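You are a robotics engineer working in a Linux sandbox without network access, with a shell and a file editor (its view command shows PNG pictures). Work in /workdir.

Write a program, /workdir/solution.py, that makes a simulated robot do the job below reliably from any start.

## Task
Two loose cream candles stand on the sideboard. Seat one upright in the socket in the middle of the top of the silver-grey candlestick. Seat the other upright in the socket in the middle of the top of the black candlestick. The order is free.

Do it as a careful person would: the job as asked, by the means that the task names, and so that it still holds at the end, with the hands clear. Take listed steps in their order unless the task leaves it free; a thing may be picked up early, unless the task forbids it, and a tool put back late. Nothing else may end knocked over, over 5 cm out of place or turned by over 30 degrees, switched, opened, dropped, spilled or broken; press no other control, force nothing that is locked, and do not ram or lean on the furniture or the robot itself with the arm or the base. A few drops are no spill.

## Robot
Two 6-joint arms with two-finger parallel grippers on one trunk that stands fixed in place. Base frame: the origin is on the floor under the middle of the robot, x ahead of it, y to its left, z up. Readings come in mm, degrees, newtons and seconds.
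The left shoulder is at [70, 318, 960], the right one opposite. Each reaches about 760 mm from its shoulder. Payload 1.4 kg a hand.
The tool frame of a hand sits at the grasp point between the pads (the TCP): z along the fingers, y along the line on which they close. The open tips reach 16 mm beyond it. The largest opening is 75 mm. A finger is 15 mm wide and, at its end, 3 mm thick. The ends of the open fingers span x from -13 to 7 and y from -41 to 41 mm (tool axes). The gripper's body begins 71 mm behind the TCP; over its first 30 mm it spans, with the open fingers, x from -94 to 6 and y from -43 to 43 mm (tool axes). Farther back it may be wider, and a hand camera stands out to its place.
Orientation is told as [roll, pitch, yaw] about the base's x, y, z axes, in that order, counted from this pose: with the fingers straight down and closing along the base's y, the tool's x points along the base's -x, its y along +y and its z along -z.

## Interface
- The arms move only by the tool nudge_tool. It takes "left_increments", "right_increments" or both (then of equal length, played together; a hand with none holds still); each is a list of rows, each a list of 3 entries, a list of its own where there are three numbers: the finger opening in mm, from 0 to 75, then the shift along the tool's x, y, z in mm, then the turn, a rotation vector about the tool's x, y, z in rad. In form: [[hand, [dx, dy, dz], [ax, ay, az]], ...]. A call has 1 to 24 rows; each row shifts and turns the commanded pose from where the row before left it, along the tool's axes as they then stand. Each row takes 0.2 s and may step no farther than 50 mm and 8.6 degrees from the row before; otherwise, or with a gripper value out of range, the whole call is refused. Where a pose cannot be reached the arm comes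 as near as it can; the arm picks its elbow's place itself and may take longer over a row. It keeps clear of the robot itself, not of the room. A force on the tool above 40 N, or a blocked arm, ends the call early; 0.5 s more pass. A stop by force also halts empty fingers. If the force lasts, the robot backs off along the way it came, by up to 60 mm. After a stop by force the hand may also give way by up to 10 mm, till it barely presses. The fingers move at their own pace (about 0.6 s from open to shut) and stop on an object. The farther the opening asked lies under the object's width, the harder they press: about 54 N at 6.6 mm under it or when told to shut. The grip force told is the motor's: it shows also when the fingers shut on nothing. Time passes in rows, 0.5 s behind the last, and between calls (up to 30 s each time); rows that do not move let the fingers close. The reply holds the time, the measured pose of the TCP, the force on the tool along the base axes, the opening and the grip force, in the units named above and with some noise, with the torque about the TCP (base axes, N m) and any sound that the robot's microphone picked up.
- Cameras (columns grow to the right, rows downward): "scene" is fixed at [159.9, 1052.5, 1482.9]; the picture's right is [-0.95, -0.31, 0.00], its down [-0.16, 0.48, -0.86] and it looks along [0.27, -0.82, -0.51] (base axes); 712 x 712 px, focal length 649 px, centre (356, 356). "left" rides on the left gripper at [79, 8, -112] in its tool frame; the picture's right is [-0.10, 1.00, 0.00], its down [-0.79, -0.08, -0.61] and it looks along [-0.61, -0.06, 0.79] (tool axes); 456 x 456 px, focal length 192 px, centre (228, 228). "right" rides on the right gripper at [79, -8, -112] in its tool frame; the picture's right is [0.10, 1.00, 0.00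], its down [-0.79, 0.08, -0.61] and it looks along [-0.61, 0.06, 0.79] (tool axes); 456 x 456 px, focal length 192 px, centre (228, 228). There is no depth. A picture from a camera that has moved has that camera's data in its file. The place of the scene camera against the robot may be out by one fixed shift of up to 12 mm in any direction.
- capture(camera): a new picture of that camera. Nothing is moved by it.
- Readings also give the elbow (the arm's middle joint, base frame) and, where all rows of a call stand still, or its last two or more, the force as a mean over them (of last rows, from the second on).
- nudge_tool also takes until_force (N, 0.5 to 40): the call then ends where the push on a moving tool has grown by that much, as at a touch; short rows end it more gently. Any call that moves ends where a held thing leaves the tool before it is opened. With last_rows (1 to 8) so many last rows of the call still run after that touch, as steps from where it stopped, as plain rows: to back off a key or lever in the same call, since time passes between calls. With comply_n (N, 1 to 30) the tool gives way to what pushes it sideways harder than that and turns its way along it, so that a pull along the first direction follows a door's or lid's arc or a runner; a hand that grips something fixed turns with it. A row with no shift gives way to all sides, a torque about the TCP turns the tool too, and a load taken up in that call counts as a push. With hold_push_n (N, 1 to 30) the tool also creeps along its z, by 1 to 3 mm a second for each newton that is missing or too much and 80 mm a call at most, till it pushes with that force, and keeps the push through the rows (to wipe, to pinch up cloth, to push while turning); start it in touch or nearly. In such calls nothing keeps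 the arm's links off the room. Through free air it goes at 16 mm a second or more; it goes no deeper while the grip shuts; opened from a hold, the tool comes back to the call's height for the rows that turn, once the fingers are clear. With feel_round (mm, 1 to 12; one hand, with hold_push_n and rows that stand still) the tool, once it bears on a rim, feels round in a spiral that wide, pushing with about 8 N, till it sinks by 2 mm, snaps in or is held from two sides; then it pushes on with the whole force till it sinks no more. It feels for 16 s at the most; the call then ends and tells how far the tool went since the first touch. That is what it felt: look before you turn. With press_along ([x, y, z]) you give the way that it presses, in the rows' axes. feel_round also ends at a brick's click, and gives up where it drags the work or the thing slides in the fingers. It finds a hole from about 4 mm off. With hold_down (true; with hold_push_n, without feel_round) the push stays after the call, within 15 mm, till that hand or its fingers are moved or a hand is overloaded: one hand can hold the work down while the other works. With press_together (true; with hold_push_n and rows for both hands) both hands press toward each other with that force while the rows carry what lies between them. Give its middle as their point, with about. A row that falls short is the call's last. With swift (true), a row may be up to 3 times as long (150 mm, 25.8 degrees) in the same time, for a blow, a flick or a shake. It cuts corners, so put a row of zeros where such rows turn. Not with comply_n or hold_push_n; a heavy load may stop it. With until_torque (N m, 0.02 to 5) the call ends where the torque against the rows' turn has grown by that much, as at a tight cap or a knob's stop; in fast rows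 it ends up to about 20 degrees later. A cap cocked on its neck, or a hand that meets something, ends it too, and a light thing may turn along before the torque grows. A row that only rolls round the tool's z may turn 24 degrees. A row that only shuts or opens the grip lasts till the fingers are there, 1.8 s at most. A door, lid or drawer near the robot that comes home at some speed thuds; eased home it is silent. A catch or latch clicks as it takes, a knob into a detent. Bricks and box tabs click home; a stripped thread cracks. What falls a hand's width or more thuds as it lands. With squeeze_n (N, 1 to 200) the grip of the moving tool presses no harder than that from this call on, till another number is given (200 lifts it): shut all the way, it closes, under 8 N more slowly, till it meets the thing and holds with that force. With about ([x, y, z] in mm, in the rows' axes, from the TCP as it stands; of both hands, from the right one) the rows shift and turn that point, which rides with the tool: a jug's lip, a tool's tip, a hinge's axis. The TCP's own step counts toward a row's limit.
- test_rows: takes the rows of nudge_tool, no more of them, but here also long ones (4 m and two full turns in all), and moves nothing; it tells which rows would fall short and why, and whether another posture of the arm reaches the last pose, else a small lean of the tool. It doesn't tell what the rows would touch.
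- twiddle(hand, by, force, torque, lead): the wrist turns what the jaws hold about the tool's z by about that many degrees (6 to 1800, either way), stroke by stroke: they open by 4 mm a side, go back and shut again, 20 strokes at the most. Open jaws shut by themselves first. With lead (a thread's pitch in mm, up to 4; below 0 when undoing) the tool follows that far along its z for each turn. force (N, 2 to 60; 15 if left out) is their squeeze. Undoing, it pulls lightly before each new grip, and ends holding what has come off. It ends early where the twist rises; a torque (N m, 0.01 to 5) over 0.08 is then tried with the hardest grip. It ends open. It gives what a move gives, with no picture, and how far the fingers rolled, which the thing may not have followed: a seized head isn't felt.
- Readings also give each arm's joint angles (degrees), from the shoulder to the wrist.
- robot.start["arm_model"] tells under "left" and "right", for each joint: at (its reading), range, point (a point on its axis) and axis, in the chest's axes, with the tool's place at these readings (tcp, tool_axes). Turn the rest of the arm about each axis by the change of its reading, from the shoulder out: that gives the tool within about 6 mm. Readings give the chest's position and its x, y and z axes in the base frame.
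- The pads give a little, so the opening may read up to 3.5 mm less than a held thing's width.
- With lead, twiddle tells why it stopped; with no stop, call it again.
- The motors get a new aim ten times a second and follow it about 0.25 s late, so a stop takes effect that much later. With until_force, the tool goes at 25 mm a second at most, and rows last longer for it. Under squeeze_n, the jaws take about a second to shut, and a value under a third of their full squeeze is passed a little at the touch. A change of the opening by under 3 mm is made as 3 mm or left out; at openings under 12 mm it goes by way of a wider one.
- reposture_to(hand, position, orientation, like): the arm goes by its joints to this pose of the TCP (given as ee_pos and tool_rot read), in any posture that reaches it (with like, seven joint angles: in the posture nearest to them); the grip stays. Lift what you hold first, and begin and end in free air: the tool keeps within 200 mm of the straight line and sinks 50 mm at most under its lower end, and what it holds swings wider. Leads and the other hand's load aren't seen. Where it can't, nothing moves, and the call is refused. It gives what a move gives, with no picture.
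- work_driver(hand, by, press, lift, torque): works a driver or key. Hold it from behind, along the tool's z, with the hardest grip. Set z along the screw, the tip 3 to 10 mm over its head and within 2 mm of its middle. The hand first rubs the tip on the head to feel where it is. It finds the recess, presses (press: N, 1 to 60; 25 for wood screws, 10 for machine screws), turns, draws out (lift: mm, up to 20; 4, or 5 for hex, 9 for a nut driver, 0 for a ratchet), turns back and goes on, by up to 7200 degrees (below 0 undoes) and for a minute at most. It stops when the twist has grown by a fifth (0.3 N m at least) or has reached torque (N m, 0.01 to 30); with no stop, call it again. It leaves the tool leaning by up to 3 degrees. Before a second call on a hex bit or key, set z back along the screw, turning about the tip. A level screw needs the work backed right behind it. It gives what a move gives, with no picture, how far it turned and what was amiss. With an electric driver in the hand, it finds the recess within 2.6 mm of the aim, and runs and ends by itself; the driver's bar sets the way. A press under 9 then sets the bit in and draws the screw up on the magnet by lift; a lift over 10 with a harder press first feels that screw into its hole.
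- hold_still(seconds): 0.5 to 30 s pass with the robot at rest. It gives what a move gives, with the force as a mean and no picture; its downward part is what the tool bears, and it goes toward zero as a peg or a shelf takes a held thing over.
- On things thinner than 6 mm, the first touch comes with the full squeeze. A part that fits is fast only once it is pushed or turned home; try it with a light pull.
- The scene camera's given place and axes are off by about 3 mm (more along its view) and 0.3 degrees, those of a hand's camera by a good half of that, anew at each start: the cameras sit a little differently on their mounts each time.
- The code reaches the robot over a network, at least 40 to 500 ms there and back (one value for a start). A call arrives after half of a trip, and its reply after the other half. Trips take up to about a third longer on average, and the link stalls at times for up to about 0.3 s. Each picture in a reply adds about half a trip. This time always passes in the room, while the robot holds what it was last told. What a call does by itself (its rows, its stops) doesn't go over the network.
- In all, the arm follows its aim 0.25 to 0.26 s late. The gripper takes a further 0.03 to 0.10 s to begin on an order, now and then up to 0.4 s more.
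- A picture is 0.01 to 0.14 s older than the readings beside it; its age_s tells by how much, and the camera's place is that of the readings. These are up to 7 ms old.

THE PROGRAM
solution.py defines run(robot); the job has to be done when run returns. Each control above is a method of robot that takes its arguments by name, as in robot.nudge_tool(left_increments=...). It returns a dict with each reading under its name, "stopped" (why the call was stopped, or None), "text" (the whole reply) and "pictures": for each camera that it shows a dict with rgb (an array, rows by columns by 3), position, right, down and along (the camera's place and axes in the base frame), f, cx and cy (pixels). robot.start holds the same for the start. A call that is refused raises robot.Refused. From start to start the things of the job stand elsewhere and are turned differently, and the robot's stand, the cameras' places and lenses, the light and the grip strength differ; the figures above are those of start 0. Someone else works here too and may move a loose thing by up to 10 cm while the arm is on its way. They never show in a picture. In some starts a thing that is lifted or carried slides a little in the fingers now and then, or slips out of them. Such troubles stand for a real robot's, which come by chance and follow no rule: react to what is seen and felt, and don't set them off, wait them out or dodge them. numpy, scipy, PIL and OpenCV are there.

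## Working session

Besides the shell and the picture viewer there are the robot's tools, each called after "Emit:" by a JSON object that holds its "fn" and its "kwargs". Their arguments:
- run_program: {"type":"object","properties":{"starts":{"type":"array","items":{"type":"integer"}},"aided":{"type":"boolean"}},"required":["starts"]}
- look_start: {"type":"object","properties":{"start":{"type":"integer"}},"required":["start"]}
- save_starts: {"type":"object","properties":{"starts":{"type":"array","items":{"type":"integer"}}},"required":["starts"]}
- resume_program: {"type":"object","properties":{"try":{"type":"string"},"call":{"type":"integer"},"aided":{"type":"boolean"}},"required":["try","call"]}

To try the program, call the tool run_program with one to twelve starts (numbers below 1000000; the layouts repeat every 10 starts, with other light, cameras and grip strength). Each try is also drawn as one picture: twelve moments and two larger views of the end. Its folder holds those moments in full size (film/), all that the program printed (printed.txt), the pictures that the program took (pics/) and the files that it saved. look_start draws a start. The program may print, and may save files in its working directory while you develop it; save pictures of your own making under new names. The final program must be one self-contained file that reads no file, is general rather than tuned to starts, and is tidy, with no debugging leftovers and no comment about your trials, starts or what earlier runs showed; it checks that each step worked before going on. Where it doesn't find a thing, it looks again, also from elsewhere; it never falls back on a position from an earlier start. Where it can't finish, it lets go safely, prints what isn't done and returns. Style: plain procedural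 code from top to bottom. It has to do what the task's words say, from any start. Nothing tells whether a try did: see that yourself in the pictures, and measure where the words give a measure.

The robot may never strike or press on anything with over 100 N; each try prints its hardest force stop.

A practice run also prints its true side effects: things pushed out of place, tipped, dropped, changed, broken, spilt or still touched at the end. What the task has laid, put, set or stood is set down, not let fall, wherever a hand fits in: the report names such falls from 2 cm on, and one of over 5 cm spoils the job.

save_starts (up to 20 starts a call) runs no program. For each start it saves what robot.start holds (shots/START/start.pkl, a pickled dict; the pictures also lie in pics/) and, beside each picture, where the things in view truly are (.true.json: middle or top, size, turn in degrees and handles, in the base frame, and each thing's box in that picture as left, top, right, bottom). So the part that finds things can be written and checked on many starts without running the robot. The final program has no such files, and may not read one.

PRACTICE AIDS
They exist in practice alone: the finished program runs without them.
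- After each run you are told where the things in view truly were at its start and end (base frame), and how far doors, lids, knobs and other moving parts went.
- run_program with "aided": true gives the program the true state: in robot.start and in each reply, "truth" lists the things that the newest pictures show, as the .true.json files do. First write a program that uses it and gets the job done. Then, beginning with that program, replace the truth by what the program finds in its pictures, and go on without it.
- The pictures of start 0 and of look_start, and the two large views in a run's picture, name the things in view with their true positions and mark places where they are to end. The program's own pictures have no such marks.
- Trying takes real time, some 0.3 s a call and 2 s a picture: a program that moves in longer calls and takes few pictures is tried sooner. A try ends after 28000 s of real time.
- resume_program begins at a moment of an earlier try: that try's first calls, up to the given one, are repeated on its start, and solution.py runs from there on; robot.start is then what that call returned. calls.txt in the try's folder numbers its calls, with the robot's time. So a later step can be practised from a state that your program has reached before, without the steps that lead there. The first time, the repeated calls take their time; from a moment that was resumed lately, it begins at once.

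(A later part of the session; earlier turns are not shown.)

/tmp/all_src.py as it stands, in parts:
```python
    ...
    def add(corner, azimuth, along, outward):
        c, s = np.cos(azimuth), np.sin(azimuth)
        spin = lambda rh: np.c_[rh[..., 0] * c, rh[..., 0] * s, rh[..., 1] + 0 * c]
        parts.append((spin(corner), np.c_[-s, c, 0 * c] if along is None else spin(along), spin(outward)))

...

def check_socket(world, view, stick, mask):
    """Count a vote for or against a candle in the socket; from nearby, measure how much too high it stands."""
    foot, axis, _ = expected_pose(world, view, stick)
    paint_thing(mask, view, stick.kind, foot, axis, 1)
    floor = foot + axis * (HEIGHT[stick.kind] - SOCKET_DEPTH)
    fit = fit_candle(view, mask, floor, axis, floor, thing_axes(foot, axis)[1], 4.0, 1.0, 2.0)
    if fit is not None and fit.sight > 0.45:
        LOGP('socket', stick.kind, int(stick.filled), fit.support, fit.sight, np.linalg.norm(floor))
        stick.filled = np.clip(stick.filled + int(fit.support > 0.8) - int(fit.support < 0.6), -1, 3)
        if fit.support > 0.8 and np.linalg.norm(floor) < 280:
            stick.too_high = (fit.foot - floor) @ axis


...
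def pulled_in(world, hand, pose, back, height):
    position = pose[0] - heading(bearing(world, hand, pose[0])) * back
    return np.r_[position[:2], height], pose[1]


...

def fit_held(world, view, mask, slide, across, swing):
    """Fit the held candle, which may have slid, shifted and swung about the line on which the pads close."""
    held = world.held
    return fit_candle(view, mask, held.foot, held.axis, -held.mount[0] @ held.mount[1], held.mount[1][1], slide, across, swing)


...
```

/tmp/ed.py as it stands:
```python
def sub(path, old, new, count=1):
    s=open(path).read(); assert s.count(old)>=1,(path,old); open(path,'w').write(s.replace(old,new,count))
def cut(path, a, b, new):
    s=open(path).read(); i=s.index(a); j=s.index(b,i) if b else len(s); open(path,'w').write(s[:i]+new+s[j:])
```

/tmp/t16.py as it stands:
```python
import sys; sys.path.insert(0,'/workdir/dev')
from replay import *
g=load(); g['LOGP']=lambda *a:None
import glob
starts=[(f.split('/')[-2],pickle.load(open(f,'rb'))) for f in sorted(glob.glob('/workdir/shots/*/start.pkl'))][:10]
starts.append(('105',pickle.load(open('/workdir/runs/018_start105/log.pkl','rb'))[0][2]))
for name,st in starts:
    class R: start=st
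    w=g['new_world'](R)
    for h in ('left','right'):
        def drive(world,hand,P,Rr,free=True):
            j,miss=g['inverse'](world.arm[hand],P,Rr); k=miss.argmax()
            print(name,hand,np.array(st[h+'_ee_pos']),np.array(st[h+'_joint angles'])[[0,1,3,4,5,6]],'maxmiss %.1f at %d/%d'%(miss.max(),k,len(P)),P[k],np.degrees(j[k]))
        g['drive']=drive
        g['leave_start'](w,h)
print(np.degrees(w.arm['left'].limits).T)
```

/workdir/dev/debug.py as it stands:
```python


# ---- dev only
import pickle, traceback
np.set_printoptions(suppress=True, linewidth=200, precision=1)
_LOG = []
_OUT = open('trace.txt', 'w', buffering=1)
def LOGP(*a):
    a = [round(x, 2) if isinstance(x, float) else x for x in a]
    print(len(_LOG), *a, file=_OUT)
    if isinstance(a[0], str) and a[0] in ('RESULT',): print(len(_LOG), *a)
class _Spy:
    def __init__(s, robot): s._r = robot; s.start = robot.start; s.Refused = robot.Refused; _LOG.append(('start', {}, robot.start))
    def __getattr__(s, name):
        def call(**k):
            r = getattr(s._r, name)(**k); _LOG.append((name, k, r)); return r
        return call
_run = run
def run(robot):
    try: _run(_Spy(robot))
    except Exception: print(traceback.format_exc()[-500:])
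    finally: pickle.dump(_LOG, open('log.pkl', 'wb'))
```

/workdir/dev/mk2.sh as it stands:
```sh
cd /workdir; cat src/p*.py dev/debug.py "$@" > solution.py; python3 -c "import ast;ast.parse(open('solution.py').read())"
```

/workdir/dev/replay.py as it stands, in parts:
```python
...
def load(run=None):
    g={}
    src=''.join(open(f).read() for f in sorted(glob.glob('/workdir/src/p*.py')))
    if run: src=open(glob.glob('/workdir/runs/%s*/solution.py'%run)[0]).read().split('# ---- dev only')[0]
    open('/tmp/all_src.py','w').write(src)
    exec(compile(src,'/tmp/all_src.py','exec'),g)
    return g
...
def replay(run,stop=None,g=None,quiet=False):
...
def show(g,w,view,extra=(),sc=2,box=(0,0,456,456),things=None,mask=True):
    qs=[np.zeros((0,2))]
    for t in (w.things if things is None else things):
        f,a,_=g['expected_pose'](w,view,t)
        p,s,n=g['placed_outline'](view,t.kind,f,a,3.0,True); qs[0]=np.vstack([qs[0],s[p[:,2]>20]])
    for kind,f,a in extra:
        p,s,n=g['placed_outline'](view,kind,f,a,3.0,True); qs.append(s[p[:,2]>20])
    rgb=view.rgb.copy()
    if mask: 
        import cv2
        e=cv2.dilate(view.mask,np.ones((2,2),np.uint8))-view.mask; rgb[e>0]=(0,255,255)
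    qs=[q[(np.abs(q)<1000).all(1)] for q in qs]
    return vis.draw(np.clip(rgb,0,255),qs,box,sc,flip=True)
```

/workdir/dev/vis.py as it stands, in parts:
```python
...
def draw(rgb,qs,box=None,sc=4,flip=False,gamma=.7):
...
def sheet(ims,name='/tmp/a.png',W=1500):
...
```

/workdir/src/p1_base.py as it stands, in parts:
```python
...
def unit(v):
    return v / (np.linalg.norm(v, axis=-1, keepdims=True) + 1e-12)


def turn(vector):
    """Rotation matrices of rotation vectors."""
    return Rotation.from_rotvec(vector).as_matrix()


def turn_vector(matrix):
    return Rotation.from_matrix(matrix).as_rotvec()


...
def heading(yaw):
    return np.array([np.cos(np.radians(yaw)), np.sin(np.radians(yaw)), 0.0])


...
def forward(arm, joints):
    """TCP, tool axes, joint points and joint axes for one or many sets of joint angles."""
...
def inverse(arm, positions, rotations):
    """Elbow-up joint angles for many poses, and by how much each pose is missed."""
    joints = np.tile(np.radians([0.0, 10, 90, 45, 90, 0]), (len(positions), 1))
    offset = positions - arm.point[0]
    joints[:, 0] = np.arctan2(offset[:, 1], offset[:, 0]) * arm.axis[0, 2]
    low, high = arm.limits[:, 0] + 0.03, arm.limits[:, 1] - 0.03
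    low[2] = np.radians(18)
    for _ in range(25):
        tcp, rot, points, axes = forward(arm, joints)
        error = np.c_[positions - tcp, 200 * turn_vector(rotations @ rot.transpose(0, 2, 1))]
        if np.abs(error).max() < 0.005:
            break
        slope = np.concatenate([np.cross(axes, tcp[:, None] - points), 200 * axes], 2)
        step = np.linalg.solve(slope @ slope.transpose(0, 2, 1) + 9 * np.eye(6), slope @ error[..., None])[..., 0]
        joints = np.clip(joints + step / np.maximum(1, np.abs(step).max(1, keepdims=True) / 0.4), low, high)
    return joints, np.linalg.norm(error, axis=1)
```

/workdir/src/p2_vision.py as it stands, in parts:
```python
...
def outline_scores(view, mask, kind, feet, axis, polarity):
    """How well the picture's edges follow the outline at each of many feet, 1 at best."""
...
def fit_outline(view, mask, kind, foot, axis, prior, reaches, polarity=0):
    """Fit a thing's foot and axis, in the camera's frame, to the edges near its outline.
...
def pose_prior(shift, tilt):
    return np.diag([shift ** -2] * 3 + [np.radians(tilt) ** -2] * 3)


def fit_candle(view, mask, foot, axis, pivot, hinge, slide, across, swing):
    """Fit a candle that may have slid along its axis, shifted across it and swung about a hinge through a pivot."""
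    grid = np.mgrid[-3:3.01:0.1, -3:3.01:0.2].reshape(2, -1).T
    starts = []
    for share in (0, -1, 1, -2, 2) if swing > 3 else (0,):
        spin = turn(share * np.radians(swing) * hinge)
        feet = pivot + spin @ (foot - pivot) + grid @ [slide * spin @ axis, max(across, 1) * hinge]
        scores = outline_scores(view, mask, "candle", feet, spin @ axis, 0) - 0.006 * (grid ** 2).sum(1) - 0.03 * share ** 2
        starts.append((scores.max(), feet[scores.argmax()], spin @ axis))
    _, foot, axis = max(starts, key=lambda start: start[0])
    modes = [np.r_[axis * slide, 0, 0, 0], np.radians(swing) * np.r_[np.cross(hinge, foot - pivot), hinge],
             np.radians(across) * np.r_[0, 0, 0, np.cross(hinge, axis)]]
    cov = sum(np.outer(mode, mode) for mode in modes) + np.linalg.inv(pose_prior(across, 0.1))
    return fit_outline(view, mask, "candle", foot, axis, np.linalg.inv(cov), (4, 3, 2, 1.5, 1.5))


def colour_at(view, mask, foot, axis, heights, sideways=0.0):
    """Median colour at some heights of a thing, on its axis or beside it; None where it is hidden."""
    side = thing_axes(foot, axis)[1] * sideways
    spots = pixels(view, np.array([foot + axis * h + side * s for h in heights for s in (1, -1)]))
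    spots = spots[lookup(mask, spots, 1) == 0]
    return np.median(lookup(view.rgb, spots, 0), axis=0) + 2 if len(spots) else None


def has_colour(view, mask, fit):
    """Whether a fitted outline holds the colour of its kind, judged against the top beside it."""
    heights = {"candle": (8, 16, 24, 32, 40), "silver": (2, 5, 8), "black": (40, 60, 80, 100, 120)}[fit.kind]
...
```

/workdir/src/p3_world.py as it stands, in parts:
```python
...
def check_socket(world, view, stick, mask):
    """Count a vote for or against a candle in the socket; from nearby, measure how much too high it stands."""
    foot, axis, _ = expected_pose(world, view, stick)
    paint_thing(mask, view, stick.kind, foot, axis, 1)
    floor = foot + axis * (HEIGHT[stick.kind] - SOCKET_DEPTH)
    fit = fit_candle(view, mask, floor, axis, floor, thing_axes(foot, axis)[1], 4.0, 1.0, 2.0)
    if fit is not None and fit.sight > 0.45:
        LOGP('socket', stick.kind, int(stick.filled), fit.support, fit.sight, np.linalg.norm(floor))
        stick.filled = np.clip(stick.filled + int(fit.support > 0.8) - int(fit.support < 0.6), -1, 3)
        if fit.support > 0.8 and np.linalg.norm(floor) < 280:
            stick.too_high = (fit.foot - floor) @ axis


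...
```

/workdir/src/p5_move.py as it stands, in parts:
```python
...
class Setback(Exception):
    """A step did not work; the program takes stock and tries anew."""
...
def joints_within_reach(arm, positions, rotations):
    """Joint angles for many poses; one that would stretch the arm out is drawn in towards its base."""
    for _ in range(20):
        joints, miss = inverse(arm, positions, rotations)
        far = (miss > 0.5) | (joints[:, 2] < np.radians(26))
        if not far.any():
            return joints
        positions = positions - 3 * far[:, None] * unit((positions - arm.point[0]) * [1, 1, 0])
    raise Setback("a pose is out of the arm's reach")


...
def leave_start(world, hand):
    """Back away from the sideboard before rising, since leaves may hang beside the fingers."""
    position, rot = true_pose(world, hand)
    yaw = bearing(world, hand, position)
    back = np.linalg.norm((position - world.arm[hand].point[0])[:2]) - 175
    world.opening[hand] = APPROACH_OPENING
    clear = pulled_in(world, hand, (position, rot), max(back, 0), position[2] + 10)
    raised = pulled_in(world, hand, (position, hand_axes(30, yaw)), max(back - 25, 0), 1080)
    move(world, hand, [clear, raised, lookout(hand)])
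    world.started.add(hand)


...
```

```bash
cd /workdir; export OMP_NUM_THREADS=1; python3 - <<'E'
exec(open('/tmp/ed.py').read())
p='/workdir/src/p1_base.py'
cut(p,'''    for _ in range(25):''','''        joints = np.clip(''','''    for rounds_left in range(25, -1, -1):
        tcp, rot, points, axes = forward(arm, joints)
        error = np.c_[positions - tcp, 200 * turn_vector(rotations @ rot.transpose(0, 2, 1))]
        if np.abs(error).max() < 0.005 or not rounds_left:
            break
        slope = np.concatenate([np.cross(axes, tcp[:, None] - points), 200 * axes], 2)
        pull = (slope @ error[..., None])[..., 0]
        slope[((joints <= low) & (pull < 0)) | ((joints >= high) & (pull > 0))] = 0
        step = np.linalg.solve(slope @ slope.transpose(0, 2, 1) + 9 * np.eye(6), slope @ error[..., None])[..., 0]
''')
p='/workdir/src/p5_move.py'
sub(p,'''        far = (miss > 0.5) | (joints[:, 2] < np.radians(26))
        if not far.any():
            return joints
        positions = positions - 3 * far[:, None] * unit((positions - arm.point[0]) * [1, 1, 0])
    raise Setback("a pose is out of the arm's reach")
''','''        far = joints[:, 2] < np.radians(26)
        if not far.any():
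            break
        positions = positions - 3 * far[:, None] * unit((positions - arm.point[0]) * [1, 1, 0])
    if far.any() or miss.max() > 25:
        raise Setback("a pose is out of the arm's reach")
    return joints
''')
sub(p,'''    clear = pulled_in(world, hand, (position, rot), max(back, 0), position[2] + 10)
''','''    tilt = turn(-np.radians(np.clip((position[2] - 930) / 4, 0, 30)) * heading(yaw + 90))
    clear = pulled_in(world, hand, (position, tilt @ rot), max(back, 0), position[2] + 10)
''')
E
python3 /tmp/t16.py | grep -E "^(15|105|0|12) "; cat > /tmp/t17.py <<'E'
import sys; sys.path.insert(0,'/workdir/dev')
from replay import *
import time
new=load(); old=load('018_start100')
st=pickle.load(open('/workdir/runs/018_start105/log.pkl','rb'))[0][2]
arm=new['read_arm_model'](st,'left'); r=np.random.default_rng(0); N=4000
P=r.uniform([200,-200,880],[800,600,1250],(N,3)); R=np.array([new['hand_axes'](p,np.degrees(np.arctan2(x[1]-300,x[0]-70))+y) for x,p,y in zip(P,r.uniform(0,90,N),r.uniform(-60,60,N))])
for g in old,new:
    t=time.time(); j,m=g['inverse'](arm,P,R); tcp=g['forward'](arm,j)[0]; print((m<.5).mean(),np.percentile(np.linalg.norm(tcp-P,axis=1)[m>.5],[50,90,100]),time.time()-t)
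E
python3 /tmp/t17.py; grep -h socket runs/018*/trace.txt | awk '{print $3,$4,$5,$6,$7}' | python3 -c "
import sys,numpy as np
a=[l.split() for l in sys.stdin]; s=np.array([float(x[2]) for x in a]); print(np.histogram(s,np.arange(0,1.06,.05))); print([x for x in a if .6<float(x[2])<.9])"
```

```text
0 left [188.5 623.6 887.5] [-61.7  23.3  97.8  58.6  90.6 -61.6] maxmiss 0.0 at 6/41 [124.6 462.7 897.5] [-55.8 -14.4 136.2  57.9  90.6 -55.7]
0 right [ 306.6 -300.1  884.4] [ -0.2   7.9 118.4  53.5  89.7  -0.2] maxmiss 0.0 at 15/16 [ 290. -290. 1140.] [ -5.9 -31.2  98.6  66.5  74.6 -14.3]
12 left [223.  610.3 891.7] [-56.1  24.2  95.4  59.9  90.6 -55.8] maxmiss 0.0 at 7/40 [141.4 455.  901.7] [-50.6 -13.8 134.8  58.6  90.6 -50.3]
12 right [ 305.1 -300.5  884. ] [ -0.3   8.  118.4  53.7  89.7  -0.2] maxmiss 0.0 at 15/16 [ 290. -290. 1140.] [ -5.9 -31.2  98.6  66.5  74.6 -14.4]
15 left [ 306.2  302.5 1033. ] [-0.3  4.9 87.4 87.6 90.3 -0.2] maxmiss 0.0 at 12/13 [ 290.  290. 1140.] [ -5.8 -31.2  98.6  66.5  74.7 -14.3]
15 right [ 238.3 -461.  1034.4] [-36.1   1.3  90.7  87.6  89.7 -35.9] maxmiss 0.0 at 0/29 [ 230.2 -453.7 1036.1] [-35.6  -4.8  95.9  84.2  90.2 -35.4]
105 left [ 306.   302.4 1032.7] [-0.3  4.9 87.4 87.6 90.3 -0.2] maxmiss 0.0 at 12/13 [ 290.  290. 1140.] [ -5.9 -31.2  98.7  66.5  74.6 -14.3]
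105 right [ 236.9 -463.3 1034.5] [-36.2   1.3  90.8  87.5  90.6 -36. ] maxmiss 0.0 at 0/29 [ 228.8 -455.9 1036.2] [-35.5  -4.8  96.   84.1  91.1 -35.4]
0.4705 [320.2 584.  855.5] 0.2734348773956299
0.47225 [ 55.6 140.1 247.5] 0.27864575386047363
(array([31, 14, 25,  6,  5,  5,  3,  2,  1,  1,  3,  1,  1,  3,  1,  0,  0,
        2, 16, 18, 35]), array([0.  , 0.05, 0.1 , 0.15, 0.2 , 0.25, 0.3 , 0.35, 0.4 , 0.45, 0.5 ,
       0.55, 0.6 , 0.65, 0.7 , 0.75, 0.8 , 0.85, 0.9 , 0.95, 1.  , 1.05]))
[['silver', '-1', '0.63', '0.75', '559.85'], ['silver', '-1', '0.67', '0.68', '653.02'], ['silver', '3', '0.89', '0.61', '645.79'], ['silver', '-1', '0.71', '0.5', '709.5'], ['silver', '-1', '0.69', '0.46', '719.19'], ['silver', '3', '0.68', '0.61', '395.4'], ['silver', '3', '0.89', '0.61', '628.54']]
```

```bash
cd /workdir; python3 - <<'E'
import re,glob,numpy as np
n=0
for f in sorted(glob.glob('runs/*/trace.txt')):
    n+=1; ev=[]
    for l in open(f):
        m=re.match(r'(\d+) held (\w+) \[([^\]]*)\]',l)
        if m:
            a=np.array(m.group(3).split(),float)
            if len(a)==6 and (abs(a[0])>1.2 or m.group(2)=='swung'): ev.append((m.group(1),m.group(2),a[[0,2,4,5]].tolist()))
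        if 'SETBACK' in l: ev.append(l.strip()[:60])
    if ev: print(f.split('/')[1],ev[:4])
print(n)
E
```

```text
008_start40 ['134 SETBACK the candle did not go in', '224 SETBACK the candle did not go in', '286 SETBACK the candle did not go in', '353 SETBACK the candle did not go in']
008_start41 ['92 SETBACK the candle did not go in', '178 SETBACK the candle did not go in', '262 SETBACK the candle did not go in', '342 SETBACK the candle did not go in']
008_start42 ['137 SETBACK the candle did not go in', '195 SETBACK the candle did not go in', '259 SETBACK the candle did not go in', '331 SETBACK the candle did not go in']
008_start43 ['79 SETBACK the candle did not go in', '135 SETBACK the candle did not go in', '192 SETBACK the candle did not go in', '247 SETBACK the candle did not go in']
008_start44 ['78 SETBACK the candle did not go in', '136 SETBACK the candle did not go in', '192 SETBACK the candle did not go in', '248 SETBACK the candle did not go in']
008_start45 ['105 SETBACK the candle did not go in', '166 SETBACK the candle did not go in', '228 SETBACK the candle did not go in', '293 SETBACK the candle did not go in']
008_start46 ['81 SETBACK the candle did not go in', '142 SETBACK the candle did not go in', '201 SETBACK the candle did not go in', '261 SETBACK the candle did not go in']
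008_start47 ['102 SETBACK the candle did not go in', '170 SETBACK the candle did not go in', '224 SETBACK the left hand did not get where it was sent', '285 SETBACK the left hand did not get where it was sent']
008_start48 ['33 SETBACK the candlestick is not where it was', '92 SETBACK the left hand did not get where it was sent', '105 SETBACK the candlestick is not where it was', '118 SETBACK the candlestick is not where it was']
008_start49 ['140 SETBACK the candle did not go in', '225 SETBACK the candle did not go in']
013_start65 ['88 SETBACK the candlestick is not where it was']
013_start67 ['68 SETBACK the candlestick is not where it was', '81 SETBACK the candlestick is not where it was', '94 SETBACK the candlestick is not where it was', '107 SETBACK the candlestick is not where it was']
013_start68 ['35 SETBACK the candlestick is not where it was', '48 SETBACK the candlestick is not where it was', '61 SETBACK the candlestick is not where it was', '74 SETBACK the candlestick is not where it was']Traceback (most recent call last):
  File "<stdin>", line 8, in <module>
ValueError: could not convert string to float: '(np.float64(-0.1),'
```

```bash
cd /workdir; cat > dev/events.py <<'E'
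import re,glob,sys,numpy as np
n=0
for f in sorted(glob.glob('/workdir/runs/*/trace.txt')):
    run=f.split('/')[-2]
    if int(run[:3])<int(sys.argv[1]): continue
    n+=1; ev=[]; tries=0
    for l in open(f):
        m=re.match(r'(\d+) held (\w+) \[([^\]\(]*)\]',l)
        if m:
            a=np.array(m.group(3).split(),float)
            if len(a)==6 and (abs(a[0])>1.2 or m.group(2)=='swung' or a[2]<70): ev.append((m.group(1),m.group(2),a[[0,2,4,5]].tolist()))
        if 'SETBACK' in l: ev.append(l.strip()[:70])
        tries+='RESULT' in l
    if ev or tries>2: print(run,tries,ev[:5])
print(n)
E
python3 dev/events.py 14
```

```text
014_start68 5 []
014_start78 9 ['109 SETBACK the candle did not go into the silver-grey candlestick']
016_start87 0 ['27 SETBACK the candle is not where it was', '226 SETBACK the candle is not seen between the fingers', ('248', 'slid', [-0.0, 39.3, 4.7, 40.2]), ('250', 'slid', [-0.0, 38.2, 1.2, 59.1]), ('254', 'slid', [0.1, 42.5, 1.5, 59.1])]
018_start100 3 [('36', 'swung', [-0.0, 58.2, 0.4, 90.4]), ('57', 'swung', [0.2, 71.8, 6.0, 100.0]), ('111', 'swung', [0.5, 53.2, 5.7, 84.2])]
018_start101 2 [('54', 'swung', [0.1, 69.1, 3.5, 97.2])]
018_start102 2 [('37', 'swung', [-0.2, 33.3, 1.2, 97.0]), ('95', 'swung', [0.2, 74.5, 0.8, 100.0])]
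018_start103 2 [('33', 'swung', [0.0, 63.2, 1.4, 89.6]), ('54', 'swung', [0.6, 45.1, 8.2, 71.4]), ('93', 'swung', [0.3, 51.2, 1.8, 100.0])]
018_start104 3 [('51', 'swung', [0.3, 64.3, 2.3, 100.0]), ('57', 'swung', [0.3, 67.3, 2.3, 97.0]), ('110', 'swung', [-0.1, 64.4, 1.9, 100.0])]
018_start105 0 ["1 SETBACK a pose is out of the arm's reach", "1 SETBACK a pose is out of the arm's reach", "1 SETBACK a pose is out of the arm's reach", "1 SETBACK a pose is out of the arm's reach", "1 SETBACK a pose is out of the arm's reach"]
018_start106 2 [('35', 'slid', [0.3, 54.5, 0.4, 77.9]), ('56', 'slid', [0.5, 55.3, 2.1, 80.0]), ('93', 'slid', [0.6, 60.4, 1.2, 52.4])]
018_start109 2 [('54', 'slid', [0.6, 57.9, 2.6, 82.6])]
29
```

```bash
cd /workdir; export OMP_NUM_THREADS=1; grep -E "held|lifted" runs/018_start10[026]/trace.txt | cut -d/ -f2- | cut -c1-140; cat > /tmp/t18.py <<'E'
import sys; sys.path.insert(0,'/workdir/dev')
from replay import *
ims=[]
for run,calls in ('018_start102',(37,)),('018_start100',(36,57)),('018_start106',(35,93)),('018_start103',(54,)):
    g=load(run)
    of=g['fit_held']
    def fit_held(w,v,mask,*a,g=g,of=of,calls=calls):
        r=of(w,v,mask,*a)
        if g['_mock'].i in calls and a[2]<1:
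            p,s,n=g['placed_outline'](v,'candle',r.foot,r.axis,3.0,True)
            p,s0,n=g['placed_outline'](v,'candle',w.held.foot,w.held.axis,3.0,True)
            ims.append(vis.draw(v.rgb,[s,s0],None,4,flip=True)); print(run,g['_mock'].i,a,r.support,(r.foot-w.held.foot)@w.held.mount[1].T)
        return r
    g['fit_held']=fit_held
    replay(run,max(calls)+1,g,True)
vis.sheet(ims)
E
python3 /tmp/t18.py
```

```text
018_start100/trace.txt:32 lifted 0 [33.1  0.7 28. ] [-0.8  0.  -0.6] [-0.1  0.1 -0.2] [ 1.  -0.1 -0.1] 0.96
018_start100/trace.txt:34 lifted 20 [33.2  0.6 27.8] [-0.8  0.  -0.6] [ 0.3 -0.  -0.5] [-0.2  0.   0.6] 0.92
018_start100/trace.txt:36 held swung [-0.   0.3 58.2 -0.   0.4 90.4]
018_start100/trace.txt:38 held slid [ -0.2   0.1 100.   -0.3   1.6 100. ]
018_start100/trace.txt:41 held slid [  0.    0.1 100.   -0.1   1.6 100. ]
018_start100/trace.txt:43 held slid [  0.    0.1 100.   -0.    1.6 100. ]
018_start100/trace.txt:57 held swung [  0.2   0.3  71.8   0.2   6.  100. ]
018_start100/trace.txt:69 lifted 0 [32.5 -0.6 25.3] [-0.8  0.  -0.6] [-0.1  0.1  0.3] [ 0.3 -0.   0. ] 0.91
018_start100/trace.txt:71 lifted 20 [32.3 -0.7 25.5] [-0.8  0.  -0.6] [-0. -0. -0.] [ 0. -0.  0.] 1.0
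018_start100/trace.txt:73 held slid [-0.1  0.  97.1 -0.1  0.6 95.6]
018_start100/trace.txt:75 held slid [ 0.3  0.1 97.   0.2  0.8 97.1]
018_start100/trace.txt:78 held slid [-0.2  0.1 92.6 -0.2  0.8 95.6]
018_start100/trace.txt:80 held slid [-0.   0.2 97.1  0.   1.  95.8]
018_start100/trace.txt:91 held slid [  0.2   0.1 100.    0.2   1.3 100. ]
018_start100/trace.txt:95 held slid [-0.1  0.  88.4 -0.1  1.6 90.1]
018_start100/trace.txt:97 held slid [-0.   0.1 94.1 -0.   0.3 91.2]
018_start100/trace.txt:111 held swung [ 0.5  0.  53.2  0.1  5.7 84.2]
018_start102/trace.txt:33 lifted 0 [31.  -0.7 27.2] [-0.8 -0.  -0.6] [ 0.1  0.5 -1. ] [ 0.9 -0.1 -0.1] 0.98
018_start102/trace.txt:35 lifted 20 [31.2 -0.6 26. ] [-0.8  0.  -0.6] [-0.1 -0.   0.4] [-0.1 -0.  -0.5] 0.98
018_start102/trace.txt:37 held swung [-0.2  0.1 33.3 -0.1  1.2 97. ]
018_start102/trace.txt:39 held slid [ -0.1   0.1 100.   -0.1   0.7 100. ]
018_start102/trace.txt:42 held slid [  0.    0.  100.    0.    0.4 100. ]
018_start102/trace.txt:44 held slid [  0.    0.2 100.    0.    0.5 100. ]
018_start102/trace.txt:58 held slid [ 0.3  0.3 70.8 -0.1  0.4 80. ]
018_start102/trace.txt:70 lifted 0 [33.6  0.3 25.5] [-0.8 -0.  -0.6] [0.  0.  0.1] [-0.8  0.1  0.1] 1.0
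018_start102/trace.txt:72 lifted 20 [33.5  0.4 25.6] [-0.8 -0.  -0.6] [-0.2 -0.  -0.1] [ 0.2 -0.   0. ] 0.97
018_start102/trace.txt:74 held slid [ -0.1   0.1 100.   -0.    1.1 100. ]
018_start102/trace.txt:76 held slid [ 0.2  0.1 97.4  0.2  1.  93.5]
018_start102/trace.txt:79 held slid [-0.3  0.  88.5 -0.2  1.2 86.7]
018_start102/trace.txt:81 held slid [ 0.1  0.1 85.7  0.1  1.2 88.6]
018_start102/trace.txt:95 held swung [  0.2   0.4  74.5   0.3   0.8 100. ]
018_start106/trace.txt:31 lifted 0 [30.6 -1.  27.4] [-0.8  0.  -0.6] [ 0.5 -0.1  0.8] [-0.9  0.1  0.1] 0.84
018_start106/trace.txt:33 lifted 20 [30.2 -0.6 28.1] [-0.8 -0.  -0.6] [-0.3 -0.1  0.2] [ 0.3 -0.  -0.4] 1.0
018_start106/trace.txt:35 held slid [ 0.3  0.1 54.5  0.3  0.4 77.9]
018_start106/trace.txt:37 held slid [ -0.5   0.1 100.   -0.5   0.7 100. ]
018_start106/trace.txt:40 held slid [ -0.    0.  100.    0.    0.4 100. ]
018_start106/trace.txt:42 held slid [  0.    0.  100.    0.    0.2 100. ]
018_start106/trace.txt:56 held slid [ 0.5  0.1 55.3  0.6  2.1 80. ]
018_start106/trace.txt:68 lifted 0 [33.6  0.3 27.4] [-0.8 -0.  -0.6] [-1.4 -0.   1.1] [-0.2 -0.   0. ] 1.0
018_start106/trace.txt:70 lifted 20 [32.9 -1.  28.3] [-0.8 -0.  -0.6] [ 0.  -0.  -0.4] [0.  0.  0.5] 1.0
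018_start106/trace.txt:72 held slid [ 0.1  0.  95.5  0.1  0.2 95.6]
018_start106/trace.txt:74 held slid [ -0.2   0.1 100.   -0.1   0.6  98.5]
018_start106/trace.txt:77 held slid [-0.1  0.1 98.6 -0.   1.2 98.6]
018_start106/trace.txt:79 held slid [ 0.   0.2 98.6  0.1  0.7 97.1]
018_start106/trace.txt:93 held slid [ 0.6  0.  60.4  0.3  1.2 52.4]
018_start102 37 (6.0, 0.1, 0.2) 0.3333333333333333 [ 0.1 -2.5  0. ]
018_start100 36 (6.0, 0.1, 0.2) 0.5824175824175825 [0.  1.1 0. ]
018_start100 57 (6.0, 0.1, 0.2) 0.717948717948718 [-0.2  1.5 -0.1]
018_start106 35 (6.0, 0.1, 0.2) 0.5454545454545454 [-0.3 -1.5 -0.2]
018_start106 93 (6.0, 0.1, 0.2) 0.6041666666666666 [-0.5  3.  -0.4]
018_start103 54 (6.0, 0.1, 0.2) 0.45098039215686275 [-0.5 -3.  -0.4]
```

View /tmp/a.png

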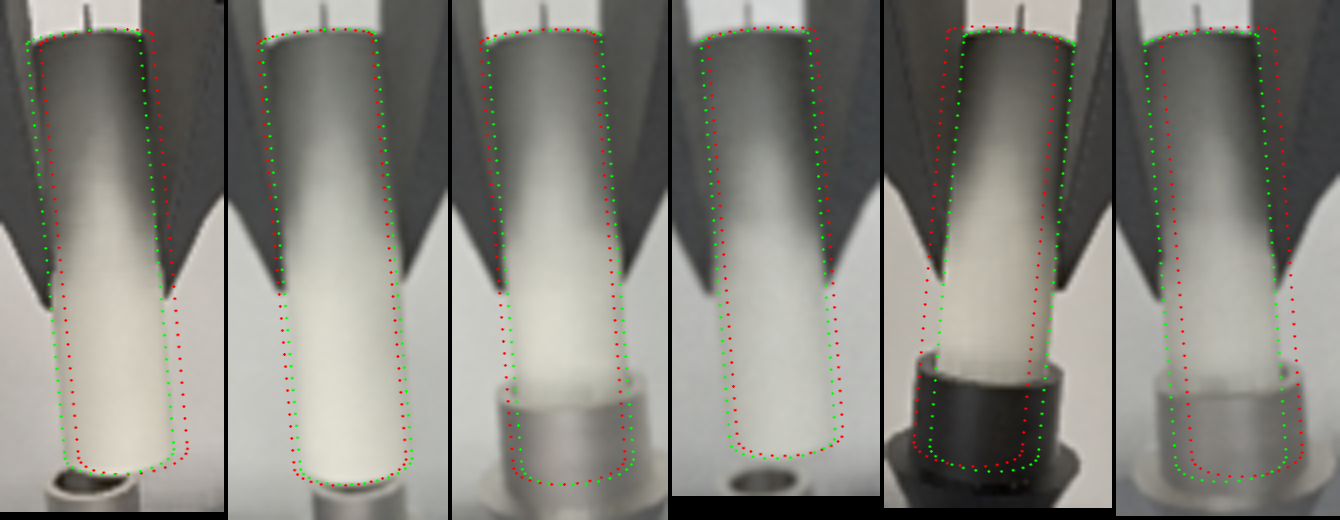

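```bash
cd /workdir; export OMP_NUM_THREADS=1 OPENBLAS_NUM_THREADS=1; python3 - <<'E'
exec(open('/tmp/ed.py').read())
p='/workdir/src/p2_vision.py'
cut(p,'''    grid = np.mgrid[-3:3.01:0.1''','''

def colour_at''','''    modes = [np.r_[axis * slide, 0, 0, 0], np.radians(swing) * np.r_[np.cross(hinge, foot - pivot), hinge],
             np.radians(across) * np.r_[0, 0, 0, np.cross(hinge, axis)]]
    prior = np.linalg.inv(sum(np.outer(mode, mode) for mode in modes) + np.linalg.inv(pose_prior(across, 0.1)))
    shifts = np.linspace(-3, 3, 61)
    best = None
    for aside, swung in (0, 0), (1.5, 0), (-1.5, 0), (0, 2), (0, -2):
        spin = turn(swung * np.radians(swing) * hinge)
        feet = pivot + spin @ (foot - pivot) + aside * across * hinge + slide * shifts[:, None] * (spin @ axis)
        scores = outline_scores(view, mask, "candle", feet, spin @ axis, 0) - 0.006 * shifts ** 2
        fit = fit_outline(view, mask, "candle", feet[scores.argmax()], spin @ axis, prior, (4, 3, 2, 1.5, 1.5))
        if best is None or (fit is not None and fit.support > best.support + 0.12):
            best = fit
        if best is None or best.support > 0.88:
            break
    return best
''')
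E
cat > /tmp/t19.py <<'E'
import sys,glob; sys.path.insert(0,'/workdir/dev')
from replay import *
from multiprocessing import Pool
def one(run):
    g=load(run); n=load(); g['fit_candle']=n['fit_candle']
    if run.startswith('016'): exec(open('/workdir/dev/e9.py').read(),g)
    out=[]; sock=[]
    of=g['fit_held']
    def fit_held(w,v,mask,*a):
        r=of(w,v,mask,*a)
        if a[2]<=1 and r: out.append((g['_mock'].i,round(r.support,2),round(float((r.foot-w.held.foot)@w.held.mount[1][1]),1)))
        return r
    g['fit_held']=fit_held
    def fc(v,m,*a):
        r=n['fit_candle'](v,m,*a)
        if a[-3:]==(4.,1.,2.) and r and r.sight>.45: sock.append(round(r.support,2))
        return r
    g['fit_candle']=fc
    replay(run,227 if run.startswith('016') else None,g,True)
    return run,len(out),[o for o in out if o[1]<.8 or abs(o[2])>.6],[s for s in sock if .6<s<.9]
with Pool(2) as p:
    for r in p.map(one,['016_start87']+[f.split('/')[-1] for f in sorted(glob.glob('/workdir/runs/018*')) if '105' not in f]): print(*r)
E
python3 /tmp/t19.py | sed 's/np.float64//g'
```

```text
Setback: the candle is not where it was
silver B+P+M+F+B+P+M+F+
Setback: the right hand did not get where it was sent (no stop)
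016_start87 14 [(57, (0.79), 1.5), (224, (0.99), -3.8)] [(0.62)]
018_start100 17 [] []
018_start101 14 [(66, (0.99), 0.9)] []
018_start102 14 [] []
018_start103 14 [(68, (0.98), 0.9)] [(0.88)]
018_start104 17 [(29, (0.93), 0.9), (85, (0.94), -1.4)] [(0.67), (0.64), (0.89)]
018_start106 14 [(68, (0.99), -1.3)] [(0.86), (0.65), (0.69), (0.77)]
018_start107 14 [(35, (0.88), -0.8)] [(0.89)]
018_start108 14 [(29, (0.96), -1.5)] []
018_start109 14 [(29, (1.0), -1.2), (66, (0.99), -0.7)] [(0.82)]
```

```bash
cd /workdir; export OMP_NUM_THREADS=1 OPENBLAS_NUM_THREADS=1; cat > /tmp/t20.py <<'E'
import sys,glob; sys.path.insert(0,'/workdir/dev')
from replay import *
from multiprocessing import Pool
def one(run):
    g=load(run); n=load(); sock=[]; done=set(); cur={}
    oc=g['check_socket']; ofc=g['fit_candle']
    def cs(w,v,st,m): cur['k']=st.kind; oc(w,v,st,m)
    g['check_socket']=cs
    ol=g['let_go']
    def let_go(w): done.add(w.goal); ol(w)
    g['let_go']=let_go
    def fc(v,m,*a):
        if a[-3:]==(4.,1.,2.):
            r=n['fit_candle'](v,m,*a)
            if r and r.sight>.45: sock.append((cur['k'] in done,r.support,np.linalg.norm(r.foot),r.sight))
        return ofc(v,m,*a)
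    g['fit_candle']=fc
    replay(run,None,g,True)
    return sock
with Pool(2) as p: S=np.array(sum(p.map(one,[f.split('/')[-1] for f in sorted(glob.glob('/workdir/runs/01[48]*')) if '105' not in f and '014_start78' not in f]),[]))
np.set_printoptions(precision=2)
F=S[S[:,0]==1]; E=S[S[:,0]==0]
print(len(F),F[np.argsort(F[:,1])[:10],1:].T); print(len(E),E[np.argsort(-E[:,1])[:14],1:].T)
E
python3 /tmp/t20.py
```

```text
132 [[  0.76   0.77   0.88   0.88   0.89   0.89   0.89   0.9    0.9    0.9 ]
 [585.8  395.57 333.45 484.98 645.77 628.49 624.67 441.19 193.64 642.77]
 [  0.62   0.61   0.65   0.62   0.61   0.61   0.61   0.64   0.65   0.68]]
178 [[  0.86   0.82   0.69   0.67   0.65   0.64   0.58   0.57   0.57   0.56   0.53   0.52   0.5    0.5 ]
 [712.79 662.55 719.69 652.01 640.09 568.7  557.96 807.33 806.   743.1  645.27 553.77 733.42 794.68]
 [  0.5    0.55   0.46   0.68   0.55   0.65   0.72   0.58   0.58   0.69   0.55   0.73   0.62   0.62]]
```

```bash
cd /workdir; python3 - <<'E'
exec(open('/tmp/ed.py').read())
p='/workdir/src/p3_world.py'
sub(p,"if fit is not None and fit.sight > 0.45:","if fit is not None and fit.sight > 0.45 and np.linalg.norm(floor) < 560:")
p='/workdir/dev/debug.py'
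sub(p,"in ('RESULT',)","in ()")
E
sh dev/mk2.sh
```

```text
(no output)
```

Emit:
{"fn": "run_program", "kwargs": {"starts": [115,110,111,112,113,114,116,117,118,119,125,120]}}

```text
start 115: the program ran to its end; ended at 159 s after 97 calls; force stops 0; side effects: none; picture: runs/019_start115/film.png
truly, at the start (base frame, mm): candle middle [414.0, 108.0, 917.0], turned -14.0 degrees; candlestick middle [617.0, 29.0, 948.0], turned 177.0 degrees; candle middle [355.0, -163.0, 917.0], turned 145.0 degrees; candlestick middle [536.0, -126.0, 973.0], turned -124.0 degrees; potted orchid middle [511.0, -514.0, 1053.0], turned -90.0 degrees; candle middle [470.0, -700.0, 1017.0], turned -90.0 degrees; candlestick middle [470.0, -700.0, 938.0], turned -90.0 degrees; round ornament middle [500.0, 650.0, 965.0], turned -90.0 degrees
truly, at the end (base frame, mm): candle middle [617.0, 29.0, 1038.0], turned -10.0 degrees; candlestick middle [617.0, 29.0, 948.0], turned 177.0 degrees; candle middle [536.0, -127.0, 1088.0], turned 136.0 degrees; candlestick middle [536.0, -126.0, 973.0], turned -124.0 degrees; potted orchid middle [511.0, -514.0, 1053.0], turned -90.0 degrees
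truly, parts that move: sideboard top drawer slides from 0 (shut) to 300 (open) mm: 0 at the start, 0 to 0 on the way, 0 at the end

start 110: the program ran to its end; ended at 148 s after 99 calls; force stops 0; side effects: none; picture: runs/019_start110/film.png
truly, at the start (base frame, mm): candle middle [441.0, 383.0, 917.0], turned -172.0 degrees; candlestick middle [561.0, 437.0, 948.0], turned -1.0 degrees; candle middle [559.0, 186.0, 917.0], turned -32.0 degrees; candlestick middle [452.0, 77.0, 973.0], turned 82.0 degrees; potted orchid middle [561.0, -270.0, 1053.0], turned -90.0 degrees; sideboard top drawer middle [513.0, -250.0, 651.0], slid to 0.0 (shut 0.0, open 300.0); round ornament middle [550.0, 700.0, 965.0], turned -90.0 degrees
truly, at the end (base frame, mm): candle middle [561.0, 438.0, 1038.0], turned -170.0 degrees; candlestick middle [561.0, 437.0, 948.0], turned -1.0 degrees; candle middle [452.0, 78.0, 1088.0], turned -50.0 degrees; candlestick middle [452.0, 77.0, 973.0], turned 82.0 degrees; potted orchid middle [561.0, -270.0, 1053.0], turned -90.0 degrees
truly, parts that move: sideboard top drawer slides from 0 (shut) to 300 (open) mm: 0 at the start, 0 to 0 on the way, 0 at the end

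start 111: the program ran to its end; ended at 120 s after 96 calls; force stops 0; side effects: none; picture: runs/019_start111/film.png
truly, at the start (base frame, mm): candle middle [500.0, 86.0, 917.0], turned -108.0 degrees; candlestick middle [399.0, 141.0, 948.0], turned 63.0 degrees; candle middle [405.0, 18.0, 917.0], turned 63.0 degrees; candlestick middle [566.0, -164.0, 973.0], turned -140.0 degrees; potted orchid middle [462.0, -426.0, 1053.0], turned -90.0 degrees; sideboard top drawer middle [513.0, -250.0, 651.0], slid to 0.0 (shut 0.0, open 300.0); candlestick middle [520.0, -650.0, 938.0], turned -90.0 degrees
truly, at the end (base frame, mm): candle middle [399.0, 140.0, 1038.0], turned -104.0 degrees; candlestick middle [399.0, 141.0, 948.0], turned 63.0 degrees; candle middle [567.0, -164.0, 1088.0], turned 36.0 degrees; candlestick middle [566.0, -164.0, 973.0], turned -140.0 degrees; potted orchid middle [462.0, -426.0, 1053.0], turned -90.0 degrees
truly, parts that move: sideboard top drawer slides from 0 (shut) to 300 (open) mm: 0 at the start, 0 to 0 on the way, 0 at the end

start 112: the program ran to its end; ended at 138 s after 101 calls; force stops 0; side effects: none; picture: runs/019_start112/film.png
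truly, at the start (base frame, mm): candle middle [443.0, 335.0, 917.0], turned 113.0 degrees; candlestick middle [552.0, 185.0, 948.0], turned -166.0 degrees; candle middle [458.0, 177.0, 917.0], turned -99.0 degrees; candlestick middle [455.0, 79.0, 973.0], turned 100.0 degrees; potted orchid middle [561.0, -295.0, 1053.0], turned -90.0 degrees; sideboard top drawer middle [513.0, -200.0, 651.0], slid to 0.0 (shut 0.0, open 300.0); round ornament middle [550.0, 750.0, 965.0], turned -90.0 degrees; candlestick middle [520.0, -600.0, 938.0], turned -90.0 degrees; candle middle [520.0, -600.0, 1017.0], turned -90.0 degrees
truly, at the end (base frame, mm): candle middle [553.0, 185.0, 1038.0], turned 98.0 degrees; candlestick middle [552.0, 185.0, 948.0], turned -166.0 degrees; candle middle [455.0, 79.0, 1088.0], turned -112.0 degrees; candlestick middle [455.0, 79.0, 973.0], turned 100.0 degrees; potted orchid middle [561.0, -295.0, 1053.0], turned -90.0 degrees; candle middle [520.0, -600.0, 1017.0], turned -90.0 degrees
truly, parts that move: sideboard top drawer slides from 0 (shut) to 300 (open) mm: 0 at the start, 0 to 0 on the way, 0 at the end

start 113: the program ran to its end; ended at 273 s after 232 calls; force stops 0; side effects: none; picture: runs/019_start113/film.png
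truly, at the start (base frame, mm): candle middle [425.0, 211.0, 917.0], turned 6.0 degrees; candlestick middle [498.0, 293.0, 948.0], turned 96.0 degrees; candle middle [391.0, -33.0, 917.0], turned -146.0 degrees; candlestick middle [490.0, -46.0, 973.0], turned 139.0 degrees; potted orchid middle [463.0, -426.0, 1053.0], turned -90.0 degrees; sideboard top drawer middle [513.0, -250.0, 651.0], slid to 0.0 (shut 0.0, open 300.0)
truly, at the end (base frame, mm): candle middle [499.0, 293.0, 1038.0], turned 20.0 degrees; candlestick middle [498.0, 293.0, 948.0], turned 96.0 degrees; candle middle [490.0, -47.0, 1088.0], turned -155.0 degrees; candlestick middle [490.0, -46.0, 973.0], turned 139.0 degrees; potted orchid middle [463.0, -426.0, 1053.0], turned -90.0 degrees
truly, parts that move: sideboard top drawer slides from 0 (shut) to 300 (open) mm: 0 at the start, 0 to 0 on the way, 0 at the end

start 114: the program ran to its end; ended at 119 s after 96 calls; force stops 0; side effects: none; picture: runs/019_start114/film.png
truly, at the start (base frame, mm): candle middle [448.0, 78.0, 917.0], turned -63.0 degrees; candlestick middle [468.0, 217.0, 948.0], turned 30.0 degrees; candle middle [442.0, 133.0, 917.0], turned -33.0 degrees; candlestick middle [437.0, -78.0, 973.0], turned 116.0 degrees; potted orchid middle [561.0, -348.0, 1053.0], turned -90.0 degrees; sideboard top drawer middle [513.0, -300.0, 651.0], slid to 0.0 (shut 0.0, open 300.0); round ornament middle [550.0, 650.0, 965.0], turned -90.0 degrees
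truly, at the end (base frame, mm): candle middle [467.0, 217.0, 1038.0], turned -51.0 degrees; candlestick middle [468.0, 217.0, 948.0], turned 30.0 degrees; candle middle [438.0, -78.0, 1088.0], turned -85.0 degrees; candlestick middle [437.0, -78.0, 973.0], turned 116.0 degrees; potted orchid middle [561.0, -348.0, 1053.0], turned -90.0 degrees
truly, parts that move: sideboard top drawer slides from 0 (shut) to 300 (open) mm: 0 at the start, 0 to 0 on the way, 0 at the end

start 116: the program ran to its end; ended at 121 s after 102 calls; force stops 0; side effects: none; picture: runs/019_start116/film.png
truly, at the start (base frame, mm): candle middle [420.0, 189.0, 917.0], turned 64.0 degrees; candlestick middle [512.0, 270.0, 948.0], turned -47.0 degrees; candle middle [484.0, 52.0, 917.0], turned 137.0 degrees; candlestick middle [519.0, -62.0, 973.0], turned 138.0 degrees; potted orchid middle [561.0, -363.0, 1053.0], turned -90.0 degrees; sideboard top drawer middle [513.0, -250.0, 651.0], slid to 0.0 (shut 0.0, open 300.0)
truly, at the end (base frame, mm): candle middle [513.0, 270.0, 1038.0], turned 77.0 degrees; candlestick middle [512.0, 270.0, 948.0], turned -47.0 degrees; candle middle [520.0, -62.0, 1088.0], turned 140.0 degrees; candlestick middle [519.0, -62.0, 973.0], turned 138.0 degrees; potted orchid middle [561.0, -363.0, 1053.0], turned -90.0 degrees
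truly, parts that move: sideboard top drawer slides from 0 (shut) to 300 (open) mm: 0 at the start, 0 to 0 on the way, 0 at the end

start 117: the program ran to its end; ended at 168 s after 129 calls; force stops 0; side effects: none; picture: runs/019_start117/film.png
truly, at the start (base frame, mm): candle middle [619.0, 291.0, 917.0], turned -53.0 degrees; candlestick middle [664.0, 382.0, 948.0], turned -39.0 degrees; candle middle [549.0, 28.0, 917.0], turned 89.0 degrees; candlestick middle [635.0, -39.0, 973.0], turned -72.0 degrees; potted orchid middle [611.0, -333.0, 1053.0], turned -90.0 degrees; sideboard top drawer middle [563.0, -300.0, 651.0], slid to 0.0 (shut 0.0, open 300.0)
truly, at the end (base frame, mm): candle middle [664.0, 382.0, 1038.0], turned -44.0 degrees; candlestick middle [664.0, 382.0, 948.0], turned -39.0 degrees; candle middle [634.0, -39.0, 1087.0], turned 83.0 degrees; candlestick middle [635.0, -39.0, 973.0], turned -72.0 degrees; potted orchid middle [611.0, -333.0, 1053.0], turned -90.0 degrees
truly, parts that move: sideboard top drawer slides from 0 (shut) to 300 (open) mm: 0 at the start, 0 to 0 on the way, 0 at the end
Setback: the black candlestick is not where it was

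start 118: the program ran to its end; ended at 133 s after 113 calls; force stops 0; side effects: none; picture: runs/019_start118/film.png
truly, at the start (base frame, mm): candle middle [360.0, 42.0, 917.0], turned 174.0 degrees; candlestick middle [706.0, 200.0, 948.0], turned 62.0 degrees; candle middle [453.0, -223.0, 917.0], turned 27.0 degrees; candlestick middle [535.0, -106.0, 973.0], turned 95.0 degrees; potted orchid middle [561.0, -468.0, 1053.0], turned -90.0 degrees; sideboard top drawer middle [513.0, -250.0, 651.0], slid to 0.0 (shut 0.0, open 300.0)
truly, at the end (base frame, mm): candle middle [706.0, 200.0, 1038.0], turned -154.0 degrees; candlestick middle [705.0, 200.0, 948.0], turned 62.0 degrees; candle middle [535.0, -106.0, 1088.0], turned 31.0 degrees; candlestick middle [535.0, -106.0, 973.0], turned 95.0 degrees; potted orchid middle [561.0, -468.0, 1053.0], turned -90.0 degrees
truly, parts that move: sideboard top drawer slides from 0 (shut) to 300 (open) mm: 0 at the start, 0 to 0 on the way, 0 at the end

start 119: the program ran to its end; ended at 143 s after 96 calls; force stops 0; side effects: none; picture: runs/019_start119/film.png
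truly, at the start (base frame, mm): candle middle [504.0, 58.0, 917.0], turned 168.0 degrees; candlestick middle [533.0, 288.0, 948.0], turned -42.0 degrees; candle middle [464.0, -31.0, 917.0], turned -161.0 degrees; candlestick middle [545.0, -40.0, 973.0], turned 45.0 degrees; potted orchid middle [513.0, -426.0, 1053.0], turned -90.0 degrees; sideboard top drawer middle [513.0, -250.0, 651.0], slid to 0.0 (shut 0.0, open 300.0); candlestick middle [520.0, -650.0, 938.0], turned -90.0 degrees; candle middle [520.0, -650.0, 1017.0], turned -90.0 degrees
truly, at the end (base frame, mm): candle middle [533.0, 288.0, 1038.0], turned -163.0 degrees; candlestick middle [533.0, 288.0, 948.0], turned -42.0 degrees; candle middle [545.0, -40.0, 1088.0], turned -161.0 degrees; candlestick middle [545.0, -40.0, 973.0], turned 45.0 degrees; potted orchid middle [513.0, -426.0, 1053.0], turned -90.0 degrees; candle middle [520.0, -650.0, 1017.0], turned -90.0 degrees
truly, parts that move: sideboard top drawer slides from 0 (shut) to 300 (open) mm: 0 at the start, 0 to 0 on the way, 0 at the end

start 125: the program ran to its end; ended at 136 s after 97 calls; force stops 0; side effects: none; picture: runs/019_start125/film.png
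truly, at the start (base frame, mm): candle middle [414.0, 108.0, 917.0], turned -14.0 degrees; candlestick middle [617.0, 29.0, 948.0], turned 177.0 degrees; candle middle [355.0, -163.0, 917.0], turned 145.0 degrees; candlestick middle [536.0, -126.0, 973.0], turned -124.0 degrees; potted orchid middle [511.0, -514.0, 1053.0], turned -90.0 degrees; candle middle [470.0, -700.0, 1017.0], turned -90.0 degrees; candlestick middle [470.0, -700.0, 938.0], turned -90.0 degrees; round ornament middle [500.0, 650.0, 965.0], turned -90.0 degrees
truly, at the end (base frame, mm): candle middle [617.0, 30.0, 1038.0], turned -9.0 degrees; candlestick middle [617.0, 29.0, 948.0], turned 177.0 degrees; candle middle [537.0, -126.0, 1088.0], turned 137.0 degrees; candlestick middle [536.0, -126.0, 973.0], turned -124.0 degrees; potted orchid middle [511.0, -514.0, 1053.0], turned -90.0 degrees
truly, parts that move: sideboard top drawer slides from 0 (shut) to 300 (open) mm: 0 at the start, 0 to 0 on the way, 0 at the end

start 120: the program ran to its end; ended at 138 s after 103 calls; force stops 0; side effects: none; picture: runs/019_start120/film.png
truly, at the start (base frame, mm): candle middle [441.0, 383.0, 917.0], turned -172.0 degrees; candlestick middle [561.0, 437.0, 948.0], turned -1.0 degrees; candle middle [559.0, 186.0, 917.0], turned -32.0 degrees; candlestick middle [452.0, 77.0, 973.0], turned 82.0 degrees; potted orchid middle [561.0, -270.0, 1053.0], turned -90.0 degrees; sideboard top drawer middle [513.0, -250.0, 651.0], slid to 0.0 (shut 0.0, open 300.0); round ornament middle [550.0, 700.0, 965.0], turned -90.0 degrees; candlestick middle [520.0, -650.0, 938.0], turned -90.0 degrees; candle middle [520.0, -650.0, 1017.0], turned -90.0 degrees
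truly, at the end (base frame, mm): candle middle [562.0, 438.0, 1038.0], turned -171.0 degrees; candlestick middle [561.0, 437.0, 948.0], turned -1.0 degrees; candle middle [453.0, 77.0, 1088.0], turned -49.0 degrees; candlestick middle [452.0, 77.0, 973.0], turned 82.0 degrees; potted orchid middle [561.0, -270.0, 1053.0], turned -90.0 degrees
truly, parts that move: sideboard top drawer slides from 0 (shut) to 300 (open) mm: 0 at the start, 0 to 0 on the way, 0 at the end
```

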